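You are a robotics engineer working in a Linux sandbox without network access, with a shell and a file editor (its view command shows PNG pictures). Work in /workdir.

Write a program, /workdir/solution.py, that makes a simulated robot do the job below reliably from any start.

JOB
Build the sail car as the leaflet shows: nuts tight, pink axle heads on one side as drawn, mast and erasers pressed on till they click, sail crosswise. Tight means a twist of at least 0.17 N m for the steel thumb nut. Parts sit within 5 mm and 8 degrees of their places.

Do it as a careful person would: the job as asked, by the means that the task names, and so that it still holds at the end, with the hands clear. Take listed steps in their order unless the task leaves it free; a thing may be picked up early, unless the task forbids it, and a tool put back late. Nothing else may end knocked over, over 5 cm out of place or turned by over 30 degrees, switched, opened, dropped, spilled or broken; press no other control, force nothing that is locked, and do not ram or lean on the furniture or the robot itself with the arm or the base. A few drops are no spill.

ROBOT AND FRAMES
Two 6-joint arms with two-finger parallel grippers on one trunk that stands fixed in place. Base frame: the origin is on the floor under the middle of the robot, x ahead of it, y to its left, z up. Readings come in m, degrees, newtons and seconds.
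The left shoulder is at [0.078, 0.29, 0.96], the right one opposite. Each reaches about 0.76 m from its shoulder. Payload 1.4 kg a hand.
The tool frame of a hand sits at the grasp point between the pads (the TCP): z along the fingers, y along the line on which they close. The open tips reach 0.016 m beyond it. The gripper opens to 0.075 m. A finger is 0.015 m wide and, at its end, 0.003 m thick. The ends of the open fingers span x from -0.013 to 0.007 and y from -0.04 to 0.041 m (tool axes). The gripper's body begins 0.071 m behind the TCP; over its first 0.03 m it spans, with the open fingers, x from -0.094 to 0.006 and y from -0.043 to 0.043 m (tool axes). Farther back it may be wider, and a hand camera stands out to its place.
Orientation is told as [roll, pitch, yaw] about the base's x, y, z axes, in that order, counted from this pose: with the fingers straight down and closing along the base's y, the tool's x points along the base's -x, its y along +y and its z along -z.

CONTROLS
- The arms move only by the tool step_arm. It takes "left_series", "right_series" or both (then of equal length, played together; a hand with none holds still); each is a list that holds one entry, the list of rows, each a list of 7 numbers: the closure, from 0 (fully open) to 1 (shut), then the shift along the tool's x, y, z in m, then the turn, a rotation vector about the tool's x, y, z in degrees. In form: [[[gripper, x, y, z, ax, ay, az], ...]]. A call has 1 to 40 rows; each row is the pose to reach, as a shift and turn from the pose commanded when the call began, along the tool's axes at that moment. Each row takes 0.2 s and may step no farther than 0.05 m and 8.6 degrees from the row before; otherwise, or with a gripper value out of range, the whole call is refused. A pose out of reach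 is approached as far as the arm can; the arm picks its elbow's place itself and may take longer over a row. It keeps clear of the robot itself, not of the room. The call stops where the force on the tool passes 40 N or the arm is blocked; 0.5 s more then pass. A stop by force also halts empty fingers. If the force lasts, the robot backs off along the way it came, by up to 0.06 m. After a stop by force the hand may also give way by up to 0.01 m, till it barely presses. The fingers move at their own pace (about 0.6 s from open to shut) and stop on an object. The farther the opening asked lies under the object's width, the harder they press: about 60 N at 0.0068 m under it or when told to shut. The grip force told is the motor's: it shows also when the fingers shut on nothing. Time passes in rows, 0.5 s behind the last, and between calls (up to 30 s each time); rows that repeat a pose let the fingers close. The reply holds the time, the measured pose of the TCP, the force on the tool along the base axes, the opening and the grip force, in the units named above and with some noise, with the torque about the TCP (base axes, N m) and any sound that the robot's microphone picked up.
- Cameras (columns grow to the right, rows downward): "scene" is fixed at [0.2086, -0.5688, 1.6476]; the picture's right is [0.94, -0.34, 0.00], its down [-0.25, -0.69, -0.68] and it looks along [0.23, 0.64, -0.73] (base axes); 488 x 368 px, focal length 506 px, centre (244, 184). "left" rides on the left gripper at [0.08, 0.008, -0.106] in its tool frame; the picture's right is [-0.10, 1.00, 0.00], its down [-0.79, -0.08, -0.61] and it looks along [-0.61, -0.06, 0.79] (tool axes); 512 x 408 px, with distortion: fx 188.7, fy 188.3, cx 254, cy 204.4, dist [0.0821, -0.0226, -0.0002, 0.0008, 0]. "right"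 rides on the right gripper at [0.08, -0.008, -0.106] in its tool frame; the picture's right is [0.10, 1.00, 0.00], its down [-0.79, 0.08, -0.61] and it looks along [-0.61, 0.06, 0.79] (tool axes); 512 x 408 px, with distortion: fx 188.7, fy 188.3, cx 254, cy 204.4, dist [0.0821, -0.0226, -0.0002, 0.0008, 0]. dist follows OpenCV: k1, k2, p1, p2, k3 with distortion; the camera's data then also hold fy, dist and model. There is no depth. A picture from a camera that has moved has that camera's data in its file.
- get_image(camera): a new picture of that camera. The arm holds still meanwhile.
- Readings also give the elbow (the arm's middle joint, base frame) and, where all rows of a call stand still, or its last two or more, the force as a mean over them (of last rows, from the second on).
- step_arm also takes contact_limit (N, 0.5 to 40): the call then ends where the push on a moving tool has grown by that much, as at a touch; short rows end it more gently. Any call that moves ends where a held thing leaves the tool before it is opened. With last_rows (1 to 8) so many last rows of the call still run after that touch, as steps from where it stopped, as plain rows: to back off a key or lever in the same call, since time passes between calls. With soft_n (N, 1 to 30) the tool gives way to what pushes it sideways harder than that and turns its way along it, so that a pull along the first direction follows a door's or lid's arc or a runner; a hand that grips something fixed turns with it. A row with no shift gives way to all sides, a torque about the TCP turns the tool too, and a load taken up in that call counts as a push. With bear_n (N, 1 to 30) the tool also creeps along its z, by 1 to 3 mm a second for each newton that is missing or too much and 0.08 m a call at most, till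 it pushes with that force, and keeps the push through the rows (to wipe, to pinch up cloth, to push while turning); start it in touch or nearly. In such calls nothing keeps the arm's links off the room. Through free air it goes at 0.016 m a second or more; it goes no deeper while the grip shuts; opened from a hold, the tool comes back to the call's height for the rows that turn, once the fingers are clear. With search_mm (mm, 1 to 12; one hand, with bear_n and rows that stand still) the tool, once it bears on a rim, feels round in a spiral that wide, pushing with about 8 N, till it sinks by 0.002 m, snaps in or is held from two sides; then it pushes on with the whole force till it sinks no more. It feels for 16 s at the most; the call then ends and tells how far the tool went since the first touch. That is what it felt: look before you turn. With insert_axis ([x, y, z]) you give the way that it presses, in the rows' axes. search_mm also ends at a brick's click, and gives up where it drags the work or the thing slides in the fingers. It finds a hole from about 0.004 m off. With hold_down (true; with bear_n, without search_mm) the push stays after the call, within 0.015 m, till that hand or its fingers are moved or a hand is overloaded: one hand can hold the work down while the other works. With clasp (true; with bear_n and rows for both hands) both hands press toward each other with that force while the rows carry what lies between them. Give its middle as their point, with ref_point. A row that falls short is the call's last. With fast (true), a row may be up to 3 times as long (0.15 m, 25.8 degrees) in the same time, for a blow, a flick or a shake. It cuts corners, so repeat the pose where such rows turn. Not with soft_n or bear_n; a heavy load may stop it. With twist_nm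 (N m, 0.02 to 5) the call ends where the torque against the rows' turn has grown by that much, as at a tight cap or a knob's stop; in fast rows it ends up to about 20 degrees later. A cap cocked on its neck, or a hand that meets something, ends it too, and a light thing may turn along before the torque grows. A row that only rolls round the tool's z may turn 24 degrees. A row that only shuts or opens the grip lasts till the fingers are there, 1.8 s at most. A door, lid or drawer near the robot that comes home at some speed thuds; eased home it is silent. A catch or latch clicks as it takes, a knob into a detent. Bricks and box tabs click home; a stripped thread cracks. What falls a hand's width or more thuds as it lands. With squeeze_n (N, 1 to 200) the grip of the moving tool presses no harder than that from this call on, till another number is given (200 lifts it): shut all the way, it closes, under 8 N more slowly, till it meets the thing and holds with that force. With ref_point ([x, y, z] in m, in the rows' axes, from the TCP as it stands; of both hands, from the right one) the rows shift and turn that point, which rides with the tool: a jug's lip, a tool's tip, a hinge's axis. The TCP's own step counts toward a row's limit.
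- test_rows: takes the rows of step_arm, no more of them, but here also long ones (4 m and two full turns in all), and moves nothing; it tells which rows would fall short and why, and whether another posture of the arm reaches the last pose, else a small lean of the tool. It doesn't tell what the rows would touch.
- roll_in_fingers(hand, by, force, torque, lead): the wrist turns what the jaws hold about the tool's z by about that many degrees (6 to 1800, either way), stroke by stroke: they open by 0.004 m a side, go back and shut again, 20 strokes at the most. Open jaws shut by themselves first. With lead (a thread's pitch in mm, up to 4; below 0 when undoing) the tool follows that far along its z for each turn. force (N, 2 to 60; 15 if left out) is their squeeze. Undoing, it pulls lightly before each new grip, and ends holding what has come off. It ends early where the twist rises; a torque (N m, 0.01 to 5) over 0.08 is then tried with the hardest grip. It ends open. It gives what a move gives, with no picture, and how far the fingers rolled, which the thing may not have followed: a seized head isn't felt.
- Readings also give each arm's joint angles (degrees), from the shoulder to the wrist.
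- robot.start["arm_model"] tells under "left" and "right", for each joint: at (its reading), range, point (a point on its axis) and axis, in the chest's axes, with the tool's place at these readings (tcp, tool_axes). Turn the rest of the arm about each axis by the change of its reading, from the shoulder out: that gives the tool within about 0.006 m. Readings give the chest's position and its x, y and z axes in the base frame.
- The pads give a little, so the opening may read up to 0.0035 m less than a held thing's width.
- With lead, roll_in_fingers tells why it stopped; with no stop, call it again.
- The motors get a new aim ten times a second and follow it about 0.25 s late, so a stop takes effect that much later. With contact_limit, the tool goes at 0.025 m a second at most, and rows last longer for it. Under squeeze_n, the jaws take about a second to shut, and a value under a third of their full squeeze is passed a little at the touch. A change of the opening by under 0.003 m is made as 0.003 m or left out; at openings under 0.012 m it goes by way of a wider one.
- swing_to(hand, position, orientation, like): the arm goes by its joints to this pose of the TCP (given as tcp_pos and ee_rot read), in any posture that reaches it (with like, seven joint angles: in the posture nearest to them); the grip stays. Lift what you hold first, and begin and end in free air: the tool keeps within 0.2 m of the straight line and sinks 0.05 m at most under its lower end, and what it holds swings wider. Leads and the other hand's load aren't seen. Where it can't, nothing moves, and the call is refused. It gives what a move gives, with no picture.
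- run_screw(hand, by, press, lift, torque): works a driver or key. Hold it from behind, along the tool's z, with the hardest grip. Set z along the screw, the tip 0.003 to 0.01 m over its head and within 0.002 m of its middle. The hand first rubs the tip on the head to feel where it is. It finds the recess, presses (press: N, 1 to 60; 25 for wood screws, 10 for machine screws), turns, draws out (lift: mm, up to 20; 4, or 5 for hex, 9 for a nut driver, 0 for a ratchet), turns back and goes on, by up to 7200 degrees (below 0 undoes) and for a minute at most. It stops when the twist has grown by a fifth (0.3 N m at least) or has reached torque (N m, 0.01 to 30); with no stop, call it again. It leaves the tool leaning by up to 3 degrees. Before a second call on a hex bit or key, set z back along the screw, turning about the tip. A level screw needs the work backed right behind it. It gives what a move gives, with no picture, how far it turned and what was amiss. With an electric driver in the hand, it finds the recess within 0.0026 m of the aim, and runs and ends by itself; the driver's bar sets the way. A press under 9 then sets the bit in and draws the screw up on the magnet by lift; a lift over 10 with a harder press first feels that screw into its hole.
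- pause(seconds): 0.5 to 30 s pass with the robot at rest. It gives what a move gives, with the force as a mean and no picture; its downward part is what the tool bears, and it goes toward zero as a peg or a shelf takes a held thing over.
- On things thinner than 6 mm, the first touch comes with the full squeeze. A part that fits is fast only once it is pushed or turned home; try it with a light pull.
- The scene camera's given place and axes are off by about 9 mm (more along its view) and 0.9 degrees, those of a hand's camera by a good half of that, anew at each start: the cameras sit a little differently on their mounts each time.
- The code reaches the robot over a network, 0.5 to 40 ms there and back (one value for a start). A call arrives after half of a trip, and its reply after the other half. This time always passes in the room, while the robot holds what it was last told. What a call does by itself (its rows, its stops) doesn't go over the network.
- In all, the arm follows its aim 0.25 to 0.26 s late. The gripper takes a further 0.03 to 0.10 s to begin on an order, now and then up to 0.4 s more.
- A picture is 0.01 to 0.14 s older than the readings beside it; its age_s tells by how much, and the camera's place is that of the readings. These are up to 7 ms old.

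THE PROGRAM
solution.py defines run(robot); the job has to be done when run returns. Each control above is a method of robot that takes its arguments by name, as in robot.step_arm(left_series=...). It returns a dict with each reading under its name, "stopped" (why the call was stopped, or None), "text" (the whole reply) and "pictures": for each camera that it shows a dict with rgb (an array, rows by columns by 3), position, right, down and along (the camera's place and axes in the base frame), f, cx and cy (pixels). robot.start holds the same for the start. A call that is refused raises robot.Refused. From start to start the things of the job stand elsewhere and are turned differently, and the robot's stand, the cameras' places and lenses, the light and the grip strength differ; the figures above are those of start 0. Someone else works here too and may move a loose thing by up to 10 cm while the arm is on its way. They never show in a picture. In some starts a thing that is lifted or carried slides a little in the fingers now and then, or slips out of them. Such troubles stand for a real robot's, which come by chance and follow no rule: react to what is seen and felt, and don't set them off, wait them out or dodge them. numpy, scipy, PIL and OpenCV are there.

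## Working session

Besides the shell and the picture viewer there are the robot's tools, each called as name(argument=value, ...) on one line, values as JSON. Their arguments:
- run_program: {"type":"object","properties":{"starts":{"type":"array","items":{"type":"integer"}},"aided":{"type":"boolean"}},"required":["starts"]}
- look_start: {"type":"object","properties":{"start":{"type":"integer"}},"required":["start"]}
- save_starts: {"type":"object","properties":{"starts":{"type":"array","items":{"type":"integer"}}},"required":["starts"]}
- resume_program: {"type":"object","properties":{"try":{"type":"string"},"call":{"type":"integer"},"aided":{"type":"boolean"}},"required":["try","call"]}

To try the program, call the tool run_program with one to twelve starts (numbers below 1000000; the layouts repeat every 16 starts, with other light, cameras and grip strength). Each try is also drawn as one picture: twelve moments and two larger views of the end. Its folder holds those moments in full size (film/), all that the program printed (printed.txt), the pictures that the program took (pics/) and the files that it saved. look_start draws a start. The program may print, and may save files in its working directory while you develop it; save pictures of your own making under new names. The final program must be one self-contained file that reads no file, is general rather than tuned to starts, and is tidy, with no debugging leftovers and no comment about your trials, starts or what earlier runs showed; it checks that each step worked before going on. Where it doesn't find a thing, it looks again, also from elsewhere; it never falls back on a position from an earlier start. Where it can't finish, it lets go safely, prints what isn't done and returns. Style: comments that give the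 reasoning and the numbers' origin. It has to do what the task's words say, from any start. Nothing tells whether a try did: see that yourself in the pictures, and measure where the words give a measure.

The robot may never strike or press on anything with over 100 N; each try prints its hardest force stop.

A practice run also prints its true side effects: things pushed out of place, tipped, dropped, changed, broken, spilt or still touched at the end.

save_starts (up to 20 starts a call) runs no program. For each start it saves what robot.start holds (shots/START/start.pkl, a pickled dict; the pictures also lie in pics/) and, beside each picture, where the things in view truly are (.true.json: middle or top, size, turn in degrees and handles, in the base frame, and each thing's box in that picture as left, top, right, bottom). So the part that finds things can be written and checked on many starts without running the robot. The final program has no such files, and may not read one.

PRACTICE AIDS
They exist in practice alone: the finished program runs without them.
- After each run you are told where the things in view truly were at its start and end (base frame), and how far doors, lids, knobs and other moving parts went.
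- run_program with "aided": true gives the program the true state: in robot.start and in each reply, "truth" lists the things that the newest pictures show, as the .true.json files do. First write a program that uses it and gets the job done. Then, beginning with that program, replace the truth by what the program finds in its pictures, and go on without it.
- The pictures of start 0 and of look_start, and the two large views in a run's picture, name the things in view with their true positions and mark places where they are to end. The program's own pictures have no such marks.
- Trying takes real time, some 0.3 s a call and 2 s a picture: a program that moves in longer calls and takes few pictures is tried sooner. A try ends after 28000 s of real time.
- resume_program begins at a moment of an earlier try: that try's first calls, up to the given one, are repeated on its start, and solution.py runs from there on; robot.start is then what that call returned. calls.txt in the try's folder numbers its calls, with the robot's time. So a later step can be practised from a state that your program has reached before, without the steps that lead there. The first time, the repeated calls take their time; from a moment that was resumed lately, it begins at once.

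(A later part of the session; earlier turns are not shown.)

```bash
cd /workdir; cat src/h_handle.py
```

```text
# ---------------------------------------------------------------------------------------------
# Choosing grasps, picking parts up, and bringing them to their places.
# ---------------------------------------------------------------------------------------------

PLAY = 4.0          # the least gap between an opened finger and the part, in mm
# The corners of the fingertips; then those of the fingers' heels, the body, the motor and the camera.
TIP_CORNERS = np.array([(x, y, TIP) for x in (7.2, -5.2) for y in (-1, 1)])
BULK = np.array([(x, y, -64) for x in (-96, 7) for y in (-47, 47)] + [(-55, 0, -44), (-80, 0, -150), (-44, 36, -150),
                (-44, -36, -150), (-80, 0, -240), (-5, 0, -240), (66, 25, -95), (66, -25, -95), (95, 25, -115),
                (95, -25, -115), (112, 0, -142)])


def backed_off(T, length):
    """Tool poses drawn back from a grasp: halfway between upward and back along the fingers, between the pads."""
    up = unit(Z - T[..., :3, 1] * T[..., 2:3, 1])
    T = T.copy()
    T[..., :3, 3] += length * unit(up - T[..., :3, 2])
    return T


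def crowding(fingers, bulk):
    """The cost of these gaps: the fingertips are placed to about 1 mm, the rest of the hand to about 5."""
    cost = (np.maximum(3.5 - fingers, 0) / 1.5) ** 2 + (np.maximum(20 - bulk, 0) / 7) ** 2
    return np.where((fingers > 0.8) & (bulk > 7), cost, np.inf)


class Stay:
    """All the ways for an arm to hold a part through some poses; at the last it presses along `way` and opens."""

    def __init__(self, arm, part, poses, way=None, extra=0.0):
        self.arm, self.part = arm, part
        self.places = np.array(poses)[:, None] @ part.likes
        tools = self.places[:, :, None] @ part.grasps
        self.tools = np.concatenate([tools, backed_off(tools[-1:], 35)])
        unease, self.q = arm.unease(self.tools)
        tips = np.einsum('...ij,...pj->...pi', tools[-1, ..., :3, :3], TIP_CORNERS * np.c_[
            np.ones(len(part.widths)), part.widths / 2 + PLAY + 2.4, np.ones(len(part.widths))][:, None])
        tips, bulk = tips + tools[-1, ..., None, :3, 3], BULK @ tools[-1, ..., :3, :3].swapaxes(-1, -2) + tools[-1, ..., None, :3, 3]
        self.ease = unease.max(0) + extra
        if way is not None:
            # The wrist is the softest: the part is best pressed along a line that passes near it.
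            wrists = tools[-1, ..., :3, :] @ [-ASIDE, 0, -HAND, 1]
            self.ease += (np.linalg.norm(np.cross(wrists - poses[-1][:3, 3], way), axis=-1) / 60) ** 2
        self.cost = self.ease + crowding(*[(p[..., 2] - ground(p)).min(-1) for p in (tips, bulk)])
        self.checked = np.zeros(self.cost.shape, bool)

    def check(self, like, g, things):
        """Replaces the cost of one way, which so far knows of the ground alone, by its true one."""
        if not self.checked[like, g]:
            arm, fingers, bulk = self.arm, 3.5, 20
            for T, q in list(zip(self.tools[:, like, g], self.q[:, like, g]))[::-1]:
                if crowding(fingers, bulk) < np.inf:
                    arm.show(q, T, self.part.widths[g] + 2 * PLAY)
                    fingers = clearance(arm.fingers, things, fingers)
                    bulk = clearance([arm.palm] + arm.links, things, bulk)
            cost = max(self.cost[like, g], self.ease[like, g] + crowding(fingers, bulk))
            # Poses close to a crowded one are likely to be crowded too, and are put back in the queue.
            close = np.abs(self.tools[-1, ..., :3, :] - self.tools[-1, like, g, :3]) @ [1, 1, 1, 0.02]
            self.cost[(close.sum(-1) < 1.0) & ~self.checked] += 0.25 * min(cost - self.cost[like, g], 2)
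            self.cost[like, g], self.checked[like, g] = cost, True


def outlook(stays):
    """The least that each grasp can cost the left and the right arm in any of the stays; half its own cost included."""
    never = [np.full(len(stays[0].part.costs), np.inf)]
    return np.array([np.min(never + [stay.cost.min(0) + stay.part.costs / 2 for stay in stays if stay.arm.side == side], 0)
                     for side in (1, -1)])


def in_lanes(points):
    """Whether points lie where the fingers work on the wheels, the axles and the hub erasers."""
    x, y = np.abs(points[..., 0]), points[..., 1]
    return (np.abs(x - AXLE_X) < 32) & (y > -150) & (y < 250)


class Plan:
    """An arm, a grasp, and the part's poses (of those that look the same) where it is taken and put."""

    def __init__(self, source, goal, s, d, g, cost):
        self.arm, self.part, self.cost = source.arm, source.part, cost
        self.like, self.places = self.part.likes[s], goal.places[:, d]
        self.grasp, self.width = self.part.grasps[g], self.part.widths[g]


class Handling(Seeing):

    def suits(self, arm, part, g):
        """Whether the part keeps clear of the hand that holds it, but for the pads."""
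        if (arm.side, g) not in part.roomy:
            arm.show(PARKED, part.T @ part.grasps[g], part.widths[g] + 1.5)
            part.roomy[arm.side, g] = clearance([part], arm.fingers, 1) > 0 and clearance([part], [arm.palm], 6) >= 6
        return part.roomy[arm.side, g]

    def stays(self, part, poses, way=None, extra=0.0):
        return [Stay(arm, part, poses, way, extra) for arm in self.arms]

    def lying(self, part, T):
        return self.stays(part, [shifted(T, part.way_out * Z), T])

    def match(self, sources, goals, patience=120):
        """The best plan that leads from one of the sources to one of the goals, or None."""
        part, best, count = sources[0].part, None, 0
        pairs = [(a, b) for a in sources for b in goals if a.arm is b.arm]
        own = [part.costs.astype(float) for _ in pairs]
        while count < patience:
            totals = np.array([a.cost.min(0) + b.cost.min(0) + c for (a, b), c in zip(pairs, own)])
            n, g = np.unravel_index(totals.argmin(), totals.shape)
            if totals[n, g] + 0.3 + count / 50 >= (best.cost if best else np.inf):
                break
            (a, b), arm = pairs[n], pairs[n][0].arm
            if not self.suits(arm, part, g):
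                own[n][g] = np.inf
                continue
            s, d, other = a.cost[:, g].argmin(), b.cost[:, g].argmin(), self.other(arm)
            things = self.standing([part]) + (other.show() if other.load else other.show(PARKED))
            b.check(d, g, things)
            if b.cost[d, g] < np.inf:
                a.check(s, g, things)
            cost, count = a.cost[s, g] + b.cost[d, g] + own[n][g], count + 1
            if cost < (best.cost if best else np.inf):
                best = Plan(a, b, s, d, g, cost)
        for arm in self.arms:
            arm.show()
        return best

    def free_places(self, part):
        """Poses in which the part could lie on the board, away from the other things and from the car's lanes."""
        points = np.vstack([apply(thing.T, thing.wire) for thing in self.standing([part, self.shelf])])
        obstacles = cKDTree(points[points[:, 2] > 1, :2])
        grid = np.array([(x, y, 0.0) for x in range(-130, 131, 10) for y in range(-330, 331, 10)])
        if part is self.sail and part.axis[2] > 0.98:
            yield from ((-2, part.T @ pose(R=spin(2, yaw))) for yaw in range(-75, 76, 15) if yaw)
        for rest in part.rests + part.leans:
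            for yaw in [0] if part.round and abs(rest[2, 2]) > 0.99 else range(0, 360, 30):
                T = pose(R=spin(2, yaw)) @ rest
                T = shifted(T, -apply(T, part.middle) * [1, 1, 0])
                outline = (grid[:, None] + apply(T, part.wire[::1 + len(part.wire) // 30]))[..., :2]
                room = obstacles.query(outline, distance_upper_bound=35)[0].min(1)
                cost = (np.maximum(32 - room, 0) / 10) ** 2 + np.linalg.norm(grid - part.centre, axis=1) / 200
                cost += 4 * in_lanes(outline).any(1)
                cost[(room < 10) | (np.abs(outline) > (145, 345)).any((1, 2))] = np.inf
                for _ in range(3):
                    if cost.min() < np.inf:
                        yield cost.min(), shifted(T, grid[cost.argmin()])
                        cost[np.linalg.norm(grid - grid[cost.argmin()], axis=1) < 120] = np.inf

    def detour(self, part, goals, worth=np.inf):
        """A plan that lays the part down where it can be taken better for its goal; None if none costs less than `worth`."""
        sources, (costs, places) = self.lying(part, part.T), zip(*self.free_places(part))
        rests = np.array([outlook(self.lying(part, T)) for T in places])
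        direct = (rests + outlook(goals)).min((1, 2))
        # A place that doesn't lead to the goal may still lead to another one that does.
        onward = np.array([20 + min((costs + direct + (rests + rest).min((1, 2))).min(), 80 + 20 * self.random.random())
                           for rest in rests])
        least = costs + (rests + outlook(sources)).min((1, 2)) + np.minimum(direct, onward)
        best = worth, None
        for i in np.argsort(least)[:25]:
            if least[i] + 1 < best[0]:
                rest = self.lying(part, places[i])
                first = self.match(sources, rest, 40)
                second = first and self.match(rest, goals, 40)
                if first:
                    best = min(best, (costs[i] + first.cost + (second.cost if second else onward[i] + 10), first),
                               key=lambda way: way[0])
        return best[1]

    def opening_at(self, arm, T, width, part):
        """The widest opening, up to 9 mm a side more than the part needs, that doesn't crowd the fingers."""
        q, gaps = arm.flaws.joints(T), []
        openings = np.minimum(width + 2 * np.array([PLAY, 6.5, 9]), FULL_GAP)
        for opening in openings:
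            arm.show(q, T, opening)
            gaps.append(clearance(arm.fingers, self.standing([part]), 4))
        arm.show()
        return float(openings[np.array(gaps) > gaps[0] - 0.5].max())

    def take(self, plan):
        """Goes to the part, looks at it once more from close by, and grips it."""
        arm, part = plan.arm, plan.part
        part.T = part.T @ plan.like
        self.park(self.other(arm))
        arm.opening = self.opening_at(arm, part.T @ plan.grasp, plan.width, part)
        self.travel(arm, backed_off(part.T @ plan.grasp, 35))
        if not self.look([arm], {part: part.doubt})[part]:
            part.lose()
            self.hunt_all(self.views[arm])
            raise Trouble('the %s is no longer where it was' % part.name)
        T = part.T @ plan.grasp
        self.glide(arm, backed_off(T, 14))
        self.home_in(arm, backed_off(T, 14), TIP * Z, 1.5)
        self.glide(arm, backed_off(T, 0.5), 9)
        self.home_in(arm, T, TIP * Z, 1.0, tries=3)
        miss = offset(T, arm.T)
        self.grip(arm, 0, part.squeeze)
        part.stored = part.fitted = False
        if not -5 < arm.gap - plan.width < 2.5:
            self.let_go(arm, plan.width, part)
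            part.sure = False
            raise Trouble('the %s is not between the pads' % part.name)
        part.squash(arm.gap / plan.width)
        # The pads centre the part and square it up; the other errors stay in the hold.
        arm.load, arm.hold, arm.width = part, inv(plan.grasp @ nudge(miss * [1, 0, 1, 0, 1, 0])), plan.width

    def carry(self, plan):
        """Takes the part to the first of the plan's places."""
        self.take(plan)
        self.glide(plan.arm, shifted(plan.arm.T, plan.part.way_out * Z), 12, free=False)
        self.travel(plan.arm, self.tool_for(plan.arm, plan.places[0]))

    def bring(self, part, goals):
        """Carries a part to one of the goals. Where no good grasp serves, it is first laid down otherwise."""
        for _ in range(4):
            self.seek(part)
            plan = self.match(self.lying(part, part.T), goals)
            ideal = min((goal.cost.min(0) + part.costs).min() for goal in goals)
            # Each further grasp may fail, so a detour has to gain much.
            detour = (not plan or plan.cost > ideal + 12) and self.detour(part, goals, plan.cost - 8 if plan else np.inf)
            if detour:
                self.go_round(detour)
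            elif plan:
                self.carry(plan)
                return plan
            else:
                break
        raise NoWay('no way to take the %s to its place' % part.name)

    def go_round(self, plan):
        """Lays the part down at the plan's place; one that is only to be turned is turned as it stands."""
        arm, part, place = plan.arm, plan.part, plan.places[-1]
        if np.linalg.norm(place[:3, 3] - part.p) < 0.1:
            self.take(plan)
            place = pose(part.p, place[:3, :3])
            self.glide(arm, self.tool_for(arm, place), free=False)
        else:
            self.carry(plan)
            self.check_hold(arm)
            self.glide(arm, self.tool_for(arm, shifted(place, 4 * Z)), 9)
            self.glide(arm, self.tool_for(arm, shifted(place, -1.5 * Z)), 5, free=False)
        self.let_go(arm)
        part.T, part.doubt = place, LEVEL
        if not self.look([arm], {part: TILTED + spread(2, 2, 0, 0, 0, 0)})[part]:
            part.lose()

    def check_hold(self, arm, mates=None):
        """Looks how the part lies in the hand, and where the things are that it is to meet (thing: covariance)."""
        part = arm.load
        if arm.gap > arm.width - 6:
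            view = self.shoot(arm)
            for doubt in (SNUG, SLIPPED):
                view.T = arm.T @ arm.mount
                if self.study({arm: view}, {part: doubt, **(mates or {})})[part]:
                    return
        raise Trouble('the %s is not in the hand as it was taken' % part.name)

    def tool_for(self, arm, place):
        return place @ inv(arm.hold)

    def relax(self, arm):
        """Takes the strain out of the soft joints, so that the hand stays where it is when it lets go."""
        if np.abs(arm.q + arm.droop - arm.aim).max() > 0.7:
            self.send({arm: arm.paced([arm.aim, arm.q + arm.droop], 15)})

    def let_go(self, arm, width=None, part=None):
        part, width = part or arm.load, width or arm.width
        self.relax(arm)
        arm.load = None
        part.squash(1)
        self.grip(arm, self.opening_at(arm, arm.T, width, part))
        self.glide(arm, backed_off(arm.T, 35), 12)
```

```bash
cd /workdir; cat src/i_build.py
```

```text
# ---------------------------------------------------------------------------------------------
# Putting parts together.
# ---------------------------------------------------------------------------------------------

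def hinged(thing, point, shift, tilt):
    """The covariance of a thing that may be shifted a little and tilted about a point."""
    lever = np.eye(6)
    lever[:3, 3:] = np.radians(np.cross(np.eye(3), thing.centre - point)).T
    return lever @ spread(shift, shift, shift, tilt, tilt, tilt) @ lever.T


LEAN = 10.0     # degrees


class Fitting(Handling):

    def short_of(self, arm, place, way):
        return (place[:3, 3] - arm.load.p) @ way

    def enter(self, arm, place, way, rim, lead, tolerance):
        """
        Starts the load into or onto its mate. `rim` mm before its place it could be stopped by the mate's rim;
        its point `lead` comes first. It is tried lightly, and again a little aside, till it passes the rim.
        """
        for attempt in range(12):
            aside = np.cross(way, self.random.normal(size=3)) * tolerance * min(attempt, 6) / 4
            hover = shifted(place, aside - (rim + 2.5) * way)
            self.glide(arm, self.tool_for(arm, shifted(hover, -0.5 * way)), 9, free=not attempt)
            if attempt:
                self.check_hold(arm)
            self.home_in(arm, self.tool_for(arm, hover), apply(arm.hold, lead), tolerance, way, 4)
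            self.glide(arm, self.tool_for(arm, shifted(hover, 9 * way)), 5, free=False)
            if self.short_of(arm, place, way) < rim - 2.5:
                return
        raise Trouble('the %s does not go in' % arm.load.name)

    def feed(self, arm, place, way):
        """Slides the load toward its place, in strides that can't build up much force. Returns the mm left."""
        left = self.short_of(arm, place, way)
        while True:
            before, stride = left, min(25, left + 2.5)
            self.glide(arm, self.tool_for(arm, shifted(place, (stride - left) * way)), 8, free=False)
            left = self.short_of(arm, place, way)
            if left < 1.5 or before - left < stride / 2:
                return left

    def slide_home(self, arm, place, way, enough=2.0):
        """Feeds the load; where it catches, it is drawn back a little and tried a little aside."""
        for attempt in range(6):
            aside = np.cross(way, self.random.normal(size=3)) * min(attempt, 3) / 2
            left = self.feed(arm, shifted(place, aside), way)
            if left < enough:
                return
            self.glide(arm, self.tool_for(arm, shifted(place, -(left + 5) * way)), 8, free=False)
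        raise Trouble('the %s sticks on its way' % arm.load.name)

    def lean(self, pushes):
        """Plays rows of (place, force) for each arm: its load is taken to that place and pushes with that force."""
        series = {}
        for arm, rows in pushes.items():
            postures = [arm.flaws.joints(self.tool_for(arm, place)) for place, _ in rows]
            series[arm] = [q + arm.droop + arm.strain(q, force, arm.hold[:3, 3]) for q, (_, force) in zip(postures, rows)]
        self.send(series)

    def press(self, arm, place, way, backing=None):
        """
        Presses harder each time, and tells whether it has clicked. backing: the place of the other hand's load,
        which pushes back 4 N harder. A call ends as blocked if the tool is left 0.1 m short of its aim, or ever
        0.2 m, and the soft arm needs up to 9 mm a newton: so each press eases off again within its call.
        """
        clicks, pushers = self.clicks, {arm: (place, way, 0)}
        if backing is not None:
            pushers[self.other(arm)] = backing, -way, 4
        most = min(190 / np.linalg.norm(jacobian(each.q, each.side)[:3] @ each.strain(each.q, way, each.hold[:3, 3])) - more
                   for each, (_, _, more) in pushers.items())
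        for peak in np.minimum((13, 18, 23, 28), most):
            shares = np.r_[np.linspace(0, 1, int(peak / 2.5))[1:], np.ones(5), np.linspace(1, 0.05, int(peak / 2.5))]
            self.lean({each: [(shifted(T, -self.short_of(each, T, d) * d), share * (peak + more) * d) for share in shares]
                       for each, (T, d, more) in pushers.items()})
            if self.clicks > clicks:
                return True
        return False

    def hook_in(self, arm, place, rim, toward):
        """
        The mast's flat foot has 0.4 mm of play, less than the arm can aim. Leaning toward a side, its low edge
        dips into the hole from 3 mm off, and is centred as it is slid against that side. Then it is set upright.
        """
        for attempt in range(8):
            aside = np.cross(Z, toward) * (0, 0, 1, -1, 0, 2, -2, 0)[attempt]
            def at(ahead, up, lean):
                foot = shifted(place, aside + ahead * toward + (rim + up) * Z)
                return turned(foot, lean * np.cross(Z, toward), foot[:3, 3])
            self.glide(arm, self.tool_for(arm, at(-2.5, 5, LEAN)), 9, free=not attempt)
            self.check_hold(arm)
            self.home_in(arm, self.tool_for(arm, at(-2.5, 3.5, LEAN)), arm.hold[:3, 3], 0.7, toward, 4)
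            rows = [(at(-2.5, up, LEAN), 0 * Z) for up in (2, 0.5)] + [(at(-2.5, 0, LEAN), -2 * Z)] * 2
            rows += [(at(ahead, -1, LEAN), 0.2 * (ahead + 3) * toward - 2.5 * Z) for ahead in (-1.5, -0.5, 0.5, 1.5, 2.5, 2.5)]
            rows += [(at(0, -2, share * LEAN), share * toward - 3 * Z) for share in (0.8, 0.6, 0.4, 0.2, 0, 0)]
            self.lean({arm: rows})
            if self.short_of(arm, place, -Z) < rim - 4:
                return
        raise Trouble('the mast does not go into its hole')

    def confirm(self, arm, part, place, within=3.0):
        """Looks whether a part that has been let go sits in its place."""
        part.T, part.doubt = place, spread(1, 1, 1, 1.5, 1.5, 1.5)
        if not self.look([arm], {part: spread(1.5, 1.5, 1.5, 2, 2, 2)})[part]:
            part.lose()
            raise Trouble('the %s has not stayed in its place' % part.name)
        miss = offset(place, part.T)
        part.fitted = np.linalg.norm(miss[:3]) < within and np.linalg.norm(miss[3:5 if part.round else 6]) < 5
        if not part.fitted:
            raise Trouble('the %s sits %.0f mm off' % (part.name, np.linalg.norm(miss[:3])))


# ---------------------------------------------------------------------------------------------
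# Screwing a nut down. The thread rises 1 mm a turn, and the nut has six turns to go.
# ---------------------------------------------------------------------------------------------

NUT_SEAT = DECK_TOP + NUT_HEIGHT / 2        # the height of a seated nut's middle
NUT_OPEN, NUT_LIGHT = 36.0, 21.8            # openings: 6 mm clear on each side, and a squeeze of about 15 N
TIGHT, TIGHT_ENOUGH = 0.33, 0.25            # N m: the 0.17 asked for, with room for the joints' friction


class Screwing(Fitting):

    def around(self, nut, pitch, yaws):
        """Tool poses with the nut's head in the middle of the pads and the fingertips clear of the deck."""
        R = spin(1, -pitch) @ DOWN
        T = pose(2 * Z - R @ [-1.5, 0, TIP - 7.5], R)
        T[2, 3] += max(0, DECK_TOP + 1.7 - nut.p[2] - apply(T, TIP_CORNERS * [1, 0, 1])[:, 2].min())
        return np.array([pose(nut.p, spin(2, yaw)) @ T for yaw in yaws])

    def best_stroke(self, nut):
        """The arm, the tool's pitch and the yaws (10 degrees apart, clockwise) of the longest easy stroke."""
        strokes, yaws = [], np.arange(720, 0, -10)
        for arm, pitch in itertools.product(self.arms, range(0, 41, 5)):
            cost, q = arm.unease(self.around(nut, pitch, yaws))
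            first = 0
            for i in range(1, len(yaws)):
                if cost[i] > 4 or cost[i - 1] > 4 or np.abs(q[i] - q[i - 1]).max() > 16:
                    first = i
                strokes.append((10 * (i - first) - 2 * pitch - 5 * cost[first:i + 1].mean(), arm, pitch, slice(first, i + 1)))
        checked = {}
        for _, arm, pitch, span in sorted(strokes, key=lambda stroke: -stroke[0]):
            if len(yaws[span]) < 6:
                break
            things = self.standing([nut, self.deck]) + self.other(arm).show(PARKED)
            for yaw, T in zip(yaws[span] % 360, self.around(nut, pitch, yaws[span])):
                if (arm, pitch, yaw) not in checked:
                    arm.show(arm.flaws.joints(T), T, NUT_OPEN)
                    checked[arm, pitch, yaw] = (clearance(arm.fingers, things, 3) >= 3
                                                and clearance([arm.palm] + arm.links, things, 15) >= 15)
                if not checked[arm, pitch, yaw]:
                    break
            else:
                for each in self.arms:
                    each.show()
                return arm, pitch, yaws[span]
        raise NoWay('no hand can turn the nut')

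    def sweep(self, arm, opening, poses, **options):
        """Gives the fingers two rows to get to the opening, and swings the tool through the poses."""
        arm.opening = opening
        corners = [arm.aim] + [arm.flaws.joints(T) + arm.droop for T in poses]
        self.send({arm: [arm.aim] * 2 + arm.paced(corners, 45, 22)}, fast=True, **options)

    def twist(self, arm, nut):
        """The clockwise twist on the nut, from how far the joints trail; each is in doubt by its friction."""
        J = jacobian(arm.flaws.bent(arm.q), arm.side, apply(inv(arm.T), nut.p)).T * np.r_[[0.001 * np.degrees(1)] * 3, [1] * 3]
        lag = arm.aim - arm.droop - arm.q
        lag[5] -= np.clip(lag[5], -FRICTION[5], FRICTION[5])
        doubt = np.radians([0.4, 0.4, 0.4, 0.3, 0.3, 0.1]) * STIFFNESS
        loads = spread(2, 2, 4, 0.1, 0.1, 1)        # what forces and torques the pads can pass on
        return -(loads @ J.T @ np.linalg.solve(J @ loads @ J.T + spread(*doubt), np.radians(lag) * STIFFNESS))[5]

    def tighten(self, arm, nut, pitch, yaw):
        """
        Turns on in small steps with the hardest grip, and returns the greatest twist. The pads slip on the steel
        till they bear on its corners, which are 30 degrees apart.
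        """
        poses = self.around(nut, pitch, yaw - np.arange(0, 46, 2.5))
        self.sweep(arm, NUT_OPEN, poses[:1])
        self.home_in(arm, poses[0], apply(inv(poses[0]), nut.p), 0.8, tries=4)
        self.grip(arm, 0, 200)
        lead, most = arm.aim - arm.flaws.joints(poses[0]), 0
        for T in poses[1:]:
            self.send({arm: [arm.flaws.joints(T) + lead]})
            if abs(apply(inv(arm.T), nut.p)[0] - apply(inv(T), nut.p)[0]) > 3 or arm.gap < 21:
                break       # the pads are rolling off
            most = max(most, self.twist(arm, nut))
            if most > TIGHT:
                break
        self.relax(arm)
        self.grip(arm, NUT_OPEN)
        return most

    def screw_down(self, nut):
        arm, pitch, yaws = self.best_stroke(nut)
        middle, twists = len(yaws) // 2 - 2, []
        self.park(self.other(arm))
        arm.opening, start = NUT_OPEN, self.around(nut, pitch, yaws[:1])[0]
        self.travel(arm, backed_off(start, 25))
        for _ in range(8):
            if not self.look([arm], {nut: spread(0.4, 0.4, 1.5, 0.5, 0.5, 0.5)})[nut]:
                nut.lose()
                raise Trouble('the nut is not on its stud')
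            nut.T = pose(nut.p)
            if nut.p[2] > NUT_SEAT + 1.3 or twists and twists[-1] < 0.12:
                # The picture tells the height to half a turn; at the seat the light grip just slips.
                left = np.clip(360 * (nut.p[2] - NUT_SEAT - 0.4), 100, 1200)
                for _ in range(int(np.ceil(left / (yaws[0] - yaws[-1])))):
                    self.sweep(arm, NUT_OPEN, self.around(nut, pitch, self.way_back(arm, nut, pitch, yaws, 0)), squeeze_n=200.0)
                    self.sweep(arm, NUT_LIGHT, self.around(nut, pitch, yaws))
                    nut.T = pose(nut.p - Z * np.clip((yaws[0] - yaws[-1]) / 360, 0, nut.p[2] - NUT_SEAT))
                twists.append(0.12)
                self.grip(arm, NUT_OPEN)
                continue
            self.sweep(arm, NUT_OPEN, self.around(nut, pitch, self.way_back(arm, nut, pitch, yaws, middle)))
            twists.append(self.tighten(arm, nut, pitch, yaws[middle]))
            if twists[-1] > TIGHT or sum(twist > TIGHT_ENOUGH for twist in twists) > 1:
                self.glide(arm, backed_off(arm.T, 35), 12)
                nut.tight = True
                return
        raise Trouble('a nut does not come tight')

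    def way_back(self, arm, nut, pitch, yaws, to):
        """The stroke's yaws from the hand's present one to number `to`."""
        now = np.argmin([np.linalg.norm(turn_of(T @ inv(arm.T))) for T in self.around(nut, pitch, yaws)])
        return yaws[np.linspace(now, to, abs(to - now) + 1).round().astype(int)]


# ---------------------------------------------------------------------------------------------
# The leaflet's steps. The chassis (step 1) lies in its cradle.
# ---------------------------------------------------------------------------------------------

AXLE_HEIGHT = 26.2                                  # an axle lies in its groove, 11 mm high, under the deck
HEAD_END = WHEEL_Y + HUB_HALF + HEAD_LENGTH         # an axle's head lies against the left wheel's hub
SOCKET = 27.0                                       # so deep a pencil's point goes into an eraser
MAST_FOOT = 17.0


class Building(Screwing):

    def on_car(self, p, axis=Z):
        return self.chassis.T @ along(np.array(p, float), axis)

    def on_mast(self, height, yaw=0):
        """A pose on the mast, turned so far from the car's own heading."""
        return pose(self.mast.at(height), turn(swing(Z, self.mast.axis)) @ self.chassis.T[:3, :3] @ spin(2, yaw))

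    def approach(self, part, seat, way, distance, mates, pressed=False, only=None):
        """Brings the part before its seat(), looks at it and its mates, and returns the arm and the seat as held."""
        goals = self.stays(part, [shifted(seat(), -distance * way), seat()], way if pressed else None)
        arm = self.bring(part, [goal for goal in goals if only in (None, goal.arm)]).arm
        self.check_hold(arm, mates)
        return arm, part.nearest(seat())

    def fit_deck(self):
        seat = partial(self.on_car, (0, 0, DECK_TOP - 4))
        arm, place = self.approach(self.deck, seat, -Z, 26, {self.chassis: CRADLED})
        self.enter(arm, place, -Z, STUD_TOP - CHASSIS_TOP, 0 * Z, 0.8)
        self.slide_home(arm, place, -Z)
        self.let_go(arm)
        self.confirm(arm, self.deck, place)

    def fit_nut(self, x):
        seat = partial(self.on_car, (x, 0, NUT_SEAT + 6))
        nut = next((nut for nut in self.nuts if nut.fitted and np.linalg.norm(nut.p - seat()[:3, 3]) < 10), None)
        if not nut:
            nut = min((nut for nut in self.nuts if not nut.fitted), key=lambda nut: nut.p[0])
            arm, place = self.approach(nut, seat, -Z, 13, {self.chassis: CRADLED})
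            self.enter(arm, place, -Z, 6, -7 * Z, 0.6)
            self.let_go(arm)
            self.confirm(arm, nut, place)
        self.screw_down(nut)

    def clear_lanes(self):
        """The mast's eraser may lie where the wheels, axles and hub erasers go."""
        self.seek(self.cap)
        if in_lanes(apply(self.cap.T, self.cap.wire)).any():
            top = self.on_car((MAST_X, 0, MAST_FOOT + MAST_LENGTH - SOCKET))
            plan = self.detour(self.cap, self.stays(self.cap, [shifted(top, (SOCKET + 10) * Z), top], -Z))
            if plan:
                self.go_round(plan)

    def fit_wheel(self, wheel, x, side):
        # The hub passes the chassis by 1.7 mm and the tyre its frame by 2.4 mm.
        seat = partial(along, (x, side * (WHEEL_Y + 0.3), WHEEL_RADIUS), Y)
        arm, place = self.approach(wheel, seat, -Z, 23, {})
        self.enter(arm, place, -Z, 16, 0 * Z, 1.0)
        self.slide_home(arm, place, -Z)
        self.let_go(arm)
        self.confirm(arm, wheel, place, 3.5)

    def fit_axle(self, axle, x):
        seat, rim = partial(self.on_car, (x, HEAD_END, AXLE_HEIGHT), -Y), AXLE_LENGTH - HEAD_LENGTH
        arm, place = self.approach(axle, seat, -Y, rim + 12, {self.chassis: CRADLED})
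        self.enter(arm, place, place[:3, 2], rim, AXLE_LENGTH * Z, 1.5)
        self.slide_home(arm, place, place[:3, 2])
        self.let_go(arm)
        self.confirm(arm, axle, place)

    def fit_hub(self, hub, axle):
        seat = lambda: axle.T @ pose((AXLE_LENGTH - SOCKET) * Z)
        arm, place = self.approach(hub, seat, -axle.axis, SOCKET + 12, {}, True, self.right)
        back = [Stay(self.left, axle, [axle.T], axle.axis)]
        plan = self.match(back, back)
        if not plan:
            raise NoWay('no way to hold the axle against its eraser')
        self.take(plan)
        home, way = plan.places[-1], -place[:3, 2]
        self.enter(arm, place, way, SOCKET, 0 * Z, 1.2)
        self.feed(arm, place, way)
        clicked = self.press(arm, place, way, home)
        self.let_go(arm)
        self.let_go(self.left)
        self.confirm(self.left, axle, home)
        self.confirm(arm, hub, place)

    def fit_mast(self):
        seat, rim, goals = partial(self.on_car, (MAST_X, 0, MAST_FOOT)), CHASSIS_TOP - MAST_FOOT, []
        for arm, side in itertools.product(self.arms, (1, -1)):
            toward = side * unit((seat()[:3, 3] - apply(arm.flaws.base, ROOT * [1, arm.side, 1])) * [1, 1, 0])
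            above = shifted(seat(), (rim + 8) * Z)
            goals.append(Stay(arm, self.mast, [turned(above, LEAN * np.cross(Z, toward), above[:3, 3]), seat()], -Z))
        plan = self.bring(self.mast, goals)
        arm = plan.arm
        self.check_hold(arm, {self.chassis: CRADLED})
        place = self.mast.nearest(seat())
        self.hook_in(arm, place, rim, unit(plan.places[0][:3, 2] * [1, 1, 0]))
        self.feed(arm, place, -Z)
        clicked = self.press(arm, place, -Z)
        self.let_go(arm)
        self.confirm(arm, self.mast, place)

    def fit_sail(self):
        """High over the mast the arms reach only straight ahead, so the sail may have to go on askew."""
        sail, rim, goals = self.sail, MAST_LENGTH - COLLAR_TOP, []
        for yaw in range(-60, 61, 20):
            route = [self.on_mast(MAST_LENGTH + 12, yaw), self.on_mast(COLLAR_TOP, yaw)]
            goals += self.stays(sail, route, extra=6) + self.stays(sail, route + [self.on_mast(COLLAR_TOP)], extra=abs(yaw) / 60)
        plan = self.bring(sail, goals)
        arm, yaw = plan.arm, offset(self.on_mast(0), plan.places[0])[5]
        self.check_hold(arm, {self.mast: hinged(self.mast, self.mast.p, 0.3, 0.5)})
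        self.enter(arm, self.on_mast(COLLAR_TOP, yaw), -self.mast.axis, rim, 0 * Z, 1.2)
        self.slide_home(arm, self.on_mast(COLLAR_TOP, yaw), -self.mast.axis)
        self.swivel(arm, plan.places[-1])

    def swivel(self, arm, T):
        """Turns the sail on the mast till it stands as in pose T, and lets it go."""
        place = self.on_mast(COLLAR_TOP, offset(self.on_mast(0), T)[5])
        self.glide(arm, self.tool_for(arm, place), free=False)
        self.let_go(arm)
        self.confirm(arm, self.sail, place)

    def square_sail(self):
        for _ in range(4):
            yaw = (offset(self.on_mast(0), self.sail.T)[5] + 90) % 180 - 90
            if abs(yaw) < 3:
                return
            goals = [goal for end in (0, 180 * np.sign(yaw)) for goal in self.stays(
                self.sail, [self.on_mast(COLLAR_TOP, each) for each in np.linspace(yaw, end, 4)])]
            plan = self.match(self.stays(self.sail, [self.sail.T]), goals)
            if not plan:
                raise NoWay('no hand can turn the sail')
            self.take(plan)
            self.swivel(plan.arm, plan.places[-1])
        raise Trouble('the sail does not stay crosswise')

    def fit_cap(self):
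        seat = partial(self.on_mast, MAST_LENGTH - SOCKET)
        arm, place = self.approach(self.cap, seat, -Z, SOCKET + 12, {self.mast: hinged(self.mast, self.mast.p, 0.3, 0.5)}, pressed=True)
        self.enter(arm, place, -self.mast.axis, SOCKET, 0 * Z, 1.2)
        self.feed(arm, place, -self.mast.axis)
        clicked = self.press(arm, place, -self.mast.axis)
        self.let_go(arm)
        self.confirm(arm, self.cap, place)

    def steps(self):
        yield 'deck', self.fit_deck
        for x in (-STUD_X, STUD_X):
            yield 'nut', partial(self.fit_nut, x)
        yield 'clear', self.clear_lanes
        for wheel, side, x in zip(self.wheels, (1, 1, -1, -1), (AXLE_X, -AXLE_X) * 2):
            yield 'wheel', partial(self.fit_wheel, wheel, x, side)
        for axle, x in zip(self.axles, (-AXLE_X, AXLE_X)):
            yield 'axle', partial(self.fit_axle, axle, x)
        for hub, axle in zip(self.hubs[::-1], self.axles):
            yield 'hub', partial(self.fit_hub, hub, axle)
        yield 'mast', self.fit_mast
        yield 'sail', self.fit_sail
        yield 'square', self.square_sail
        yield 'cap', self.fit_cap
```

```bash
cd /workdir; cat dev/dbg.py dev/rec.py dev/e10.py dev/lib.py dev/mock.py mk.sh; cat dev/resume.txt
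```

```text
def _overlay(view, things, wanted, z=2, hand=()):
    im = cv2.resize(view.rgb.astype(np.uint8), None, fx=z, fy=z, interpolation=cv2.INTER_CUBIC)
    e = edges_of(view, things, wanted, 3)
    for p in view.project(e.points):
        q = np.rint((p+0.5)*z-0.5).astype(int); im[q[1], q[0]] = (255, 0, 0)
    return im
_N = [0]
_F = open('dbg.txt', 'w', buffering=1)
def dbg(*a): print('#%d t%.0f c%.0f' % (calls(), next(l[2]['time_s'] for l in LOG[::-1] if 'time_s' in l[2]), time.process_time()), *a, file=_F)
def calls(): return len(LOG) - 1 + BASE[0]
BASE = [0]
def r1(v): return np.round(np.asarray(v, float), 1) + 0
def _note(self, fit, views, marks, doubts):
    _N[0] += 1; s = 'L%d' % _N[0]
    for arm, v in views.items():
        s += ' %s %.2f n%d x%s' % (arm.name[0], fit.share(marks, v), sum(len(e) for e in fit.sets if e.view is v), r1(fit.x[fit.block(v)]))
        if SAVE: cv2.imwrite('look%03d%s.jpg' % (_N[0], arm.name[0]), _overlay(v, fit.things, fit.wanted)[..., ::-1], [1, 90])
    for t in doubts: s += ' | %s %.2f n%d x%s p%s z%s' % (t.name, fit.share([t]), fit.weights([t]).sum(), r1(fit.x[fit.block(t)]), r1(t.p), np.round(t.axis, 2) + 0)
    dbg(s)
SAVE = True
Seeing.note = _note
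def _wrap(cls, name, after):
    f = getattr(cls, name)
    def g(self, *a, **k):
        o = f(self, *a, **k); after(self, o, *a, **k); return o
    setattr(cls, name, g)
_M = [0]
def _n2(self, part, score, level, share, merit, fresh): _M[0] = max(_M[0], merit)
Seeing.note2 = _n2
def _hunted(self, o, view, part):
    dbg('hunt', part.name, o, '%.2f' % _M[0], *((r1(part.centre), np.round(part.axis, 2), part.sure) if o else ())); _M[0] = 0
_wrap(Seeing, 'hunt', _hunted)
def _before(cls, name, before):
    f = getattr(cls, name)
    def g(self, *a, **k):
        before(self, *a, **k); return f(self, *a, **k)
    setattr(cls, name, g)
def _taking(self, o):
    dbg('TAKE', o.part.name, o.arm.name, 'cost %.1f' % o.cost, 'z src', np.round((o.part.T @ o.like @ o.grasp)[:3, 2], 2), 'dst', np.round((o.places[-1] @ o.grasp)[:3, 2], 2), 'at', r1(o.places[-1][:3, 3]), 'g', r1(o.grasp[:3, 3]), 'q', np.round(o.arm.flaws.joints(o.places[-1] @ o.grasp)))
_before(Handling, 'take', _taking)
def _called(self, o, control, **k):
    extra = [l for l in said(o) if 'joints allow' not in l and not l.startswith(('truth', 'stops so far'))]
    if extra: dbg('   said', extra)
_wrap(Moving, 'call', _called)
_wrap(Fitting, 'short_of', lambda self, o, arm, place, way: dbg('  short %s %.1f' % (arm.name[0], o), r1(arm.load.p - place[:3, 3]), r1(turn_of(arm.load.T @ inv(place))), 'lag', r1(arm.aim - arm.q), 'gap %.1f' % arm.gap))
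_wrap(Screwing, 'twist', lambda self, o, arm, nut: dbg('  twist %.2f' % o, 'lag', np.round(arm.aim - arm.q, 2), r1(apply(inv(arm.T), nut.p)), 'gap %.1f' % arm.gap))
_wrap(Screwing, 'sweep', lambda self, o, arm, opening, poses, **k: dbg('  sweep', opening, len(poses), r1(offset(poses[-1], arm.T)), 'gap %.1f' % arm.gap))
_wrap(Screwing, 'best_stroke', lambda self, o, nut: dbg('stroke', o[0].name, o[1], o[2][[0, -1]]))
_wrap(Fitting, 'press', lambda self, o, *a: dbg('pressed', o))
_wrap(Moving, 'home_in', lambda self, o, arm, T, at, *a, **k: dbg('  home', o, r1(apply(arm.T, at) - apply(T, at)), r1(turn_of(arm.T @ inv(T)))))
_wrap(Moving, 'grip', lambda self, o, arm, *a, **k: dbg('  grip', arm.name, *a, 'gap %.1f' % arm.gap))

CENTRE={0:(.498,.095),2:(.498,.095),3:(.498,.095),12:(.498,.095),1:(.498,.045),7:(.498,.045),9:(.498,.045),10:(.498,.045),4:(.498,-.005),11:(.498,-.005),5:(.448,.045),6:(.448,.095),13:(.448,.095),15:(.448,.095),8:(.448,-.005),14:(.448,.145)}
import re
def my_start():
    m = re.findall(r'start(\d+)', os.getcwd()); return int(m[-1]) if m else None
def tr(c, cameras, *names, near=None):
    """Aided runs only: logs the truth of the named things."""
    if not AIDED[0]: return
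    seen = []
    for cam in cameras:
        for t in c.robot.get_image(camera=cam).get('truth', []):
            p = (np.array(t['centre']) - np.r_[CENTRE[my_start() % 16], .751]) * 1000
            s = '%s %s y%s t%s' % (t['name'].split()[-1], np.round(p).astype(int), t.get('yaw'), t.get('tilt'))
            if any(n in t['name'] for n in names) and s not in seen and (near is None or near(p)): seen.append(s)
    dbg('   TRUTH', ' | '.join(seen))
AIDED = [False]
_ARM = ('q', 'aim', 'droop', 'opening', 'mount', 'hold', 'width')
_PART = ('T', 'known', 'sure', 'stored', 'doubt', 'fitted')
def checkpoint(c, name, **extra):
    st = dict(call=calls(), chassis=c.chassis.T, parts=[{k: getattr(p, k) for k in _PART} for p in c.parts], extra=extra,
              arms=[dict({k: getattr(a, k, None) for k in _ARM}, flaws=dict(a.flaws.__dict__), load=c.parts.index(a.load) if a.load else None) for a in c.arms],
              start=START[0])
    pickle.dump(st, open('cp_%s.pkl' % name, 'wb')); dbg('checkpoint', name)
START = [None]
def restore(cls, robot):
    """A fresh object, or, in a resumed try, the one of the checkpoint named in dev/resume.txt."""
    AIDED[0] = 'truth' in robot.start
    if robot.start['time_s'] < 0.5:
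        START[0] = robot.start
        return cls(robot), None
    st = pickle.load(open('/workdir/' + open('/workdir/dev/resume.txt').read().strip(), 'rb'))
    now, robot.start = robot.start, st['start']; START[0] = st['start']; BASE[0] = st['call']
    c = cls(robot); c.chassis.T = st['chassis']
    for p, d in zip(c.parts, st['parts']): p.__dict__.update(d)
    for a, d in zip(c.arms, st['arms']):
        a.flaws.__dict__.update(d.pop('flaws')); n = d.pop('load'); a.__dict__.update(d)
        a.load = None if n is None else c.parts[n]; q = a.q; a.take(now)
        if np.abs(q - a.q).max() > 0.3: print('resume: joints differ', a.q - q)
    return c, st['extra']
def said(reply=None):
    return [l for l in (reply or LOG[-1][2])['text'].splitlines() if not l.startswith(('left_', 'right_', 'chest', 'time_s'))]

import time, pickle, os, sys
np.set_printoptions(precision=2, suppress=True, linewidth=170)
LOG = []
class Rec:
    def __init__(s, robot): s.r = robot; s.start = robot.start; s.Refused = robot.Refused; LOG.append(('start', {}, robot.start))
    def __getattr__(s, n):
        f = getattr(s.r, n)
        def g(**k):
            o = f(**k); LOG.append((n, k, o)); return o
        return g
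def dump(): pickle.dump(LOG, open('log.pkl', 'wb'))
import traceback
def run(robot):
    robot = Rec(robot)
    try:
        c, extra = restore(Building, robot)
        jobs = JOBS[my_start()]
        if extra is None:
            c.survey()
            for p in c.nuts * ('nut' in jobs) + [c.cap]: c.seek(p)
            checkpoint(c, 'found', step=-1)
        for i, (name, step) in enumerate(c.steps()):
            if name in jobs and i > (extra['step'] if extra else -1):
                dbg('=== STEP', i, name)
                step()
                tr(c, ['scene'], *NAMES[name])
                checkpoint(c, '%d' % i, step=i)
        print('done')
    except Exception as e:
        dbg(traceback.format_exc()[-700:]); print('FAILED', repr(e))
        for a in c.arms: robot.get_image(camera=a.name)
    finally:
        dump()
NAMES = dict(deck=['deck'], nut=['nut'], clear=['orange'], wheel=['wheel'], axle=['axle'], hub=['hub', 'axle'], mast=['mast p', 'chassis'], sail=['card'], square=['card'], cap=['orange', 'mast p', 'card'])
def _pt(self, o, arm, *a, **k): tr(self, [arm.name], arm.load.name.split()[0][:4], 'chassis')
_wrap(Fitting, 'press', _pt); _wrap(Fitting, 'feed', _pt); _wrap(Fitting, 'hook_in', _pt); _wrap(Fitting, 'enter', _pt)
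NUTS, LOW, TOP = ('deck', 'nut'), ('deck', 'clear', 'wheel', 'axle', 'hub'), ('mast', 'sail', 'square', 'cap')
JOBS = {29: NUTS, 20: LOW, 16: TOP, 24: TOP, 30: TOP}
import glob, pickle, sys, time
for _f in sorted(glob.glob('/workdir/src/[a-i]_*.py')): exec(compile(open(_f).read(), _f, 'exec'))
np.set_printoptions(precision=2, suppress=True, linewidth=170)
CENTRE={0:(.498,.095),2:(.498,.095),3:(.498,.095),12:(.498,.095),1:(.498,.045),7:(.498,.045),9:(.498,.045),10:(.498,.045),4:(.498,-.005),11:(.498,-.005),5:(.448,.045),6:(.448,.095),13:(.448,.095),15:(.448,.095),8:(.448,-.005),14:(.448,.145)}
import json
def truth(s, name):
    out=[]
    for cam in ('scene','left','right'):
        for t in json.load(open(f'/workdir/shots/{s%16}/pics/000_{cam}.true.json'))['things']:
            if name in t['name'] and not any(np.allclose(t['centre'],o['centre'],atol=0.002) for o in out): out.append(t)
    return out
def board_of(s, p): return (np.array(p)-np.r_[CENTRE[s%16],.751])*1000
def runviews(run):
    log=pickle.load(open(f'{run}/log.pkl','rb'))
    ps=[o['pictures'][k['camera']] for n,k,o in log if n=='get_image'][-4:]
    out=[]
    for p,(n,T,A) in zip(ps,pickle.load(open(f'{run}/views.pkl','rb'))):
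        v=View(p); v.T=T; out.append((n,v,A))
    return out
def load_cp(path, cls=None):
    st = pickle.load(open('/workdir/' + path, 'rb'))
    class R:
        class Refused(Exception): pass
        start = st['start']
    c = (cls or Building)(R()); c.chassis.T = st['chassis']
    for p, d in zip(c.parts, st['parts']): p.__dict__.update(d)
    for a, d in zip(c.arms, st['arms']):
        a.flaws.__dict__.update(d.pop('flaws')); n = d.pop('load'); a.__dict__.update(d)
        a.load = None if n is None else c.parts[n]; a.refresh()
    return c
"""Kinematic dry run: perfect arm, no pictures."""
exec(open('/workdir/dev/lib.py').read())
class R:
    class Refused(Exception): pass
    def __init__(s, n): s.start = pickle.load(open(f'/workdir/shots/{n}/start.pkl', 'rb'))
def true_pose(n, t, part):
    c = board_of(n, t['centre'])
    if part.name == 'nut':
        if t['tilt'] < 5 or t['tilt'] > 175:
            return along(c, -Z if n == 13 and c[2] < 0 else Z)
        return pose(c, spin(1, -t['tilt']))
    yaw = CAPYAW[n]; d = np.array([np.cos(np.radians(yaw)), np.sin(np.radians(yaw)), 0])
    if n == 13: d = unit(d - 0.35 * Z)
    return along(c - 18.5 * d, d)
CAPYAW = [169, -24, 65, -29, 159, 3, 20, 162, 158, 156, -32, -7, 90, 14, 121, 73]
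class Mock(Building):
    t = 0
    def send(s, series, **o):
        s.t += 0.5 + 0.2 * max(map(len, series.values()))
        for arm, aims in series.items():
            arm.aim = arm.q = aims[-1]
            arm.gap = max(arm.opening, s.width) if arm.opening < s.width else arm.opening
            arm.refresh()
    width = 0
    def look(s, arms, doubts=None, strained=False): return {k: True for k in list(arms) + list(doubts or {})}
    def check_hold(s, arm, mates=None): pass
    def seek(s, part): pass
    def press(s, arm, place, way, backing=None):
        print('    press deg/N', np.abs(arm.strain(arm.q, way, arm.hold[:3, 3])).max().round(2), backing is not None and np.abs(s.left.strain(s.left.q, way, s.left.hold[:3, 3])).max().round(2))
        return True
    def hook_in(s, arm, place, rim, toward): s.glide(arm, s.tool_for(arm, place)); print('    toward', toward)
    def tighten(s, *a): return 0.4
    def best_stroke(s, nut):
        o = super().best_stroke(nut); s.width = 23.6; print('    stroke', o[0].name, o[1], o[2][0] - o[2][-1]); return o
    def take(s, plan):
        s.width = plan.width
        p = plan.part
        if VERBOSE: print('    %s %s cost %.1f src z%s dst z%s at %s q%s' % (p.name, plan.arm.name, plan.cost, np.round((p.T @ plan.like @ plan.grasp)[:3, 2], 2), np.round((plan.places[-1] @ plan.grasp)[:3, 2], 2), np.round(plan.places[-1][:3, 3]), np.round(plan.arm.flaws.joints(plan.places[-1] @ plan.grasp))), 'g', np.round(plan.grasp[:3, 3]))
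        super().take(plan)
def mock(n):
    c = Mock(R(n))
    for a in c.arms:
        a.flaws.chest = inv(pose(np.r_[CENTRE[n], .751] * 1000)) @ a.chest; a.q = a.aim = PARKED; a.refresh()
    for part, t in zip(c.nuts + [c.cap], truth(n, 'nut') + truth(n, 'orange')):
        part.T = true_pose(n, t, part); part.known = part.sure = True
    return c
VERBOSE = True
if __name__ == '__main__':
    only = sys.argv[2].split(',') if len(sys.argv) > 2 else None
    for n in eval(sys.argv[1]):
        c = mock(n); print('LAYOUT', n, CENTRE[n])
        for name, step in c.steps():
            t0, s0 = time.process_time(), c.t
            VERBOSE = not only or name in only
            try: step()
            except Trouble as t:
                print('  FAIL', name, t)
                for a in c.arms: a.load = None; a.q = a.aim = PARKED; a.refresh()
            if VERBOSE: print('  %s cpu %.1f sim %.0f' % (name, time.process_time() - t0, c.t - s0))
        print('total cpu %.0f sim %.0f' % (time.process_time(), c.t))
#!/bin/bash
# usage: mk.sh [dev files...]  -> solution.py
cd /workdir; cat src/[a-i]_*.py dev/rec.py dev/dbg.py "$@" > solution.py; python -m py_compile solution.py
runs/015_start24/cp_in.pkl
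```

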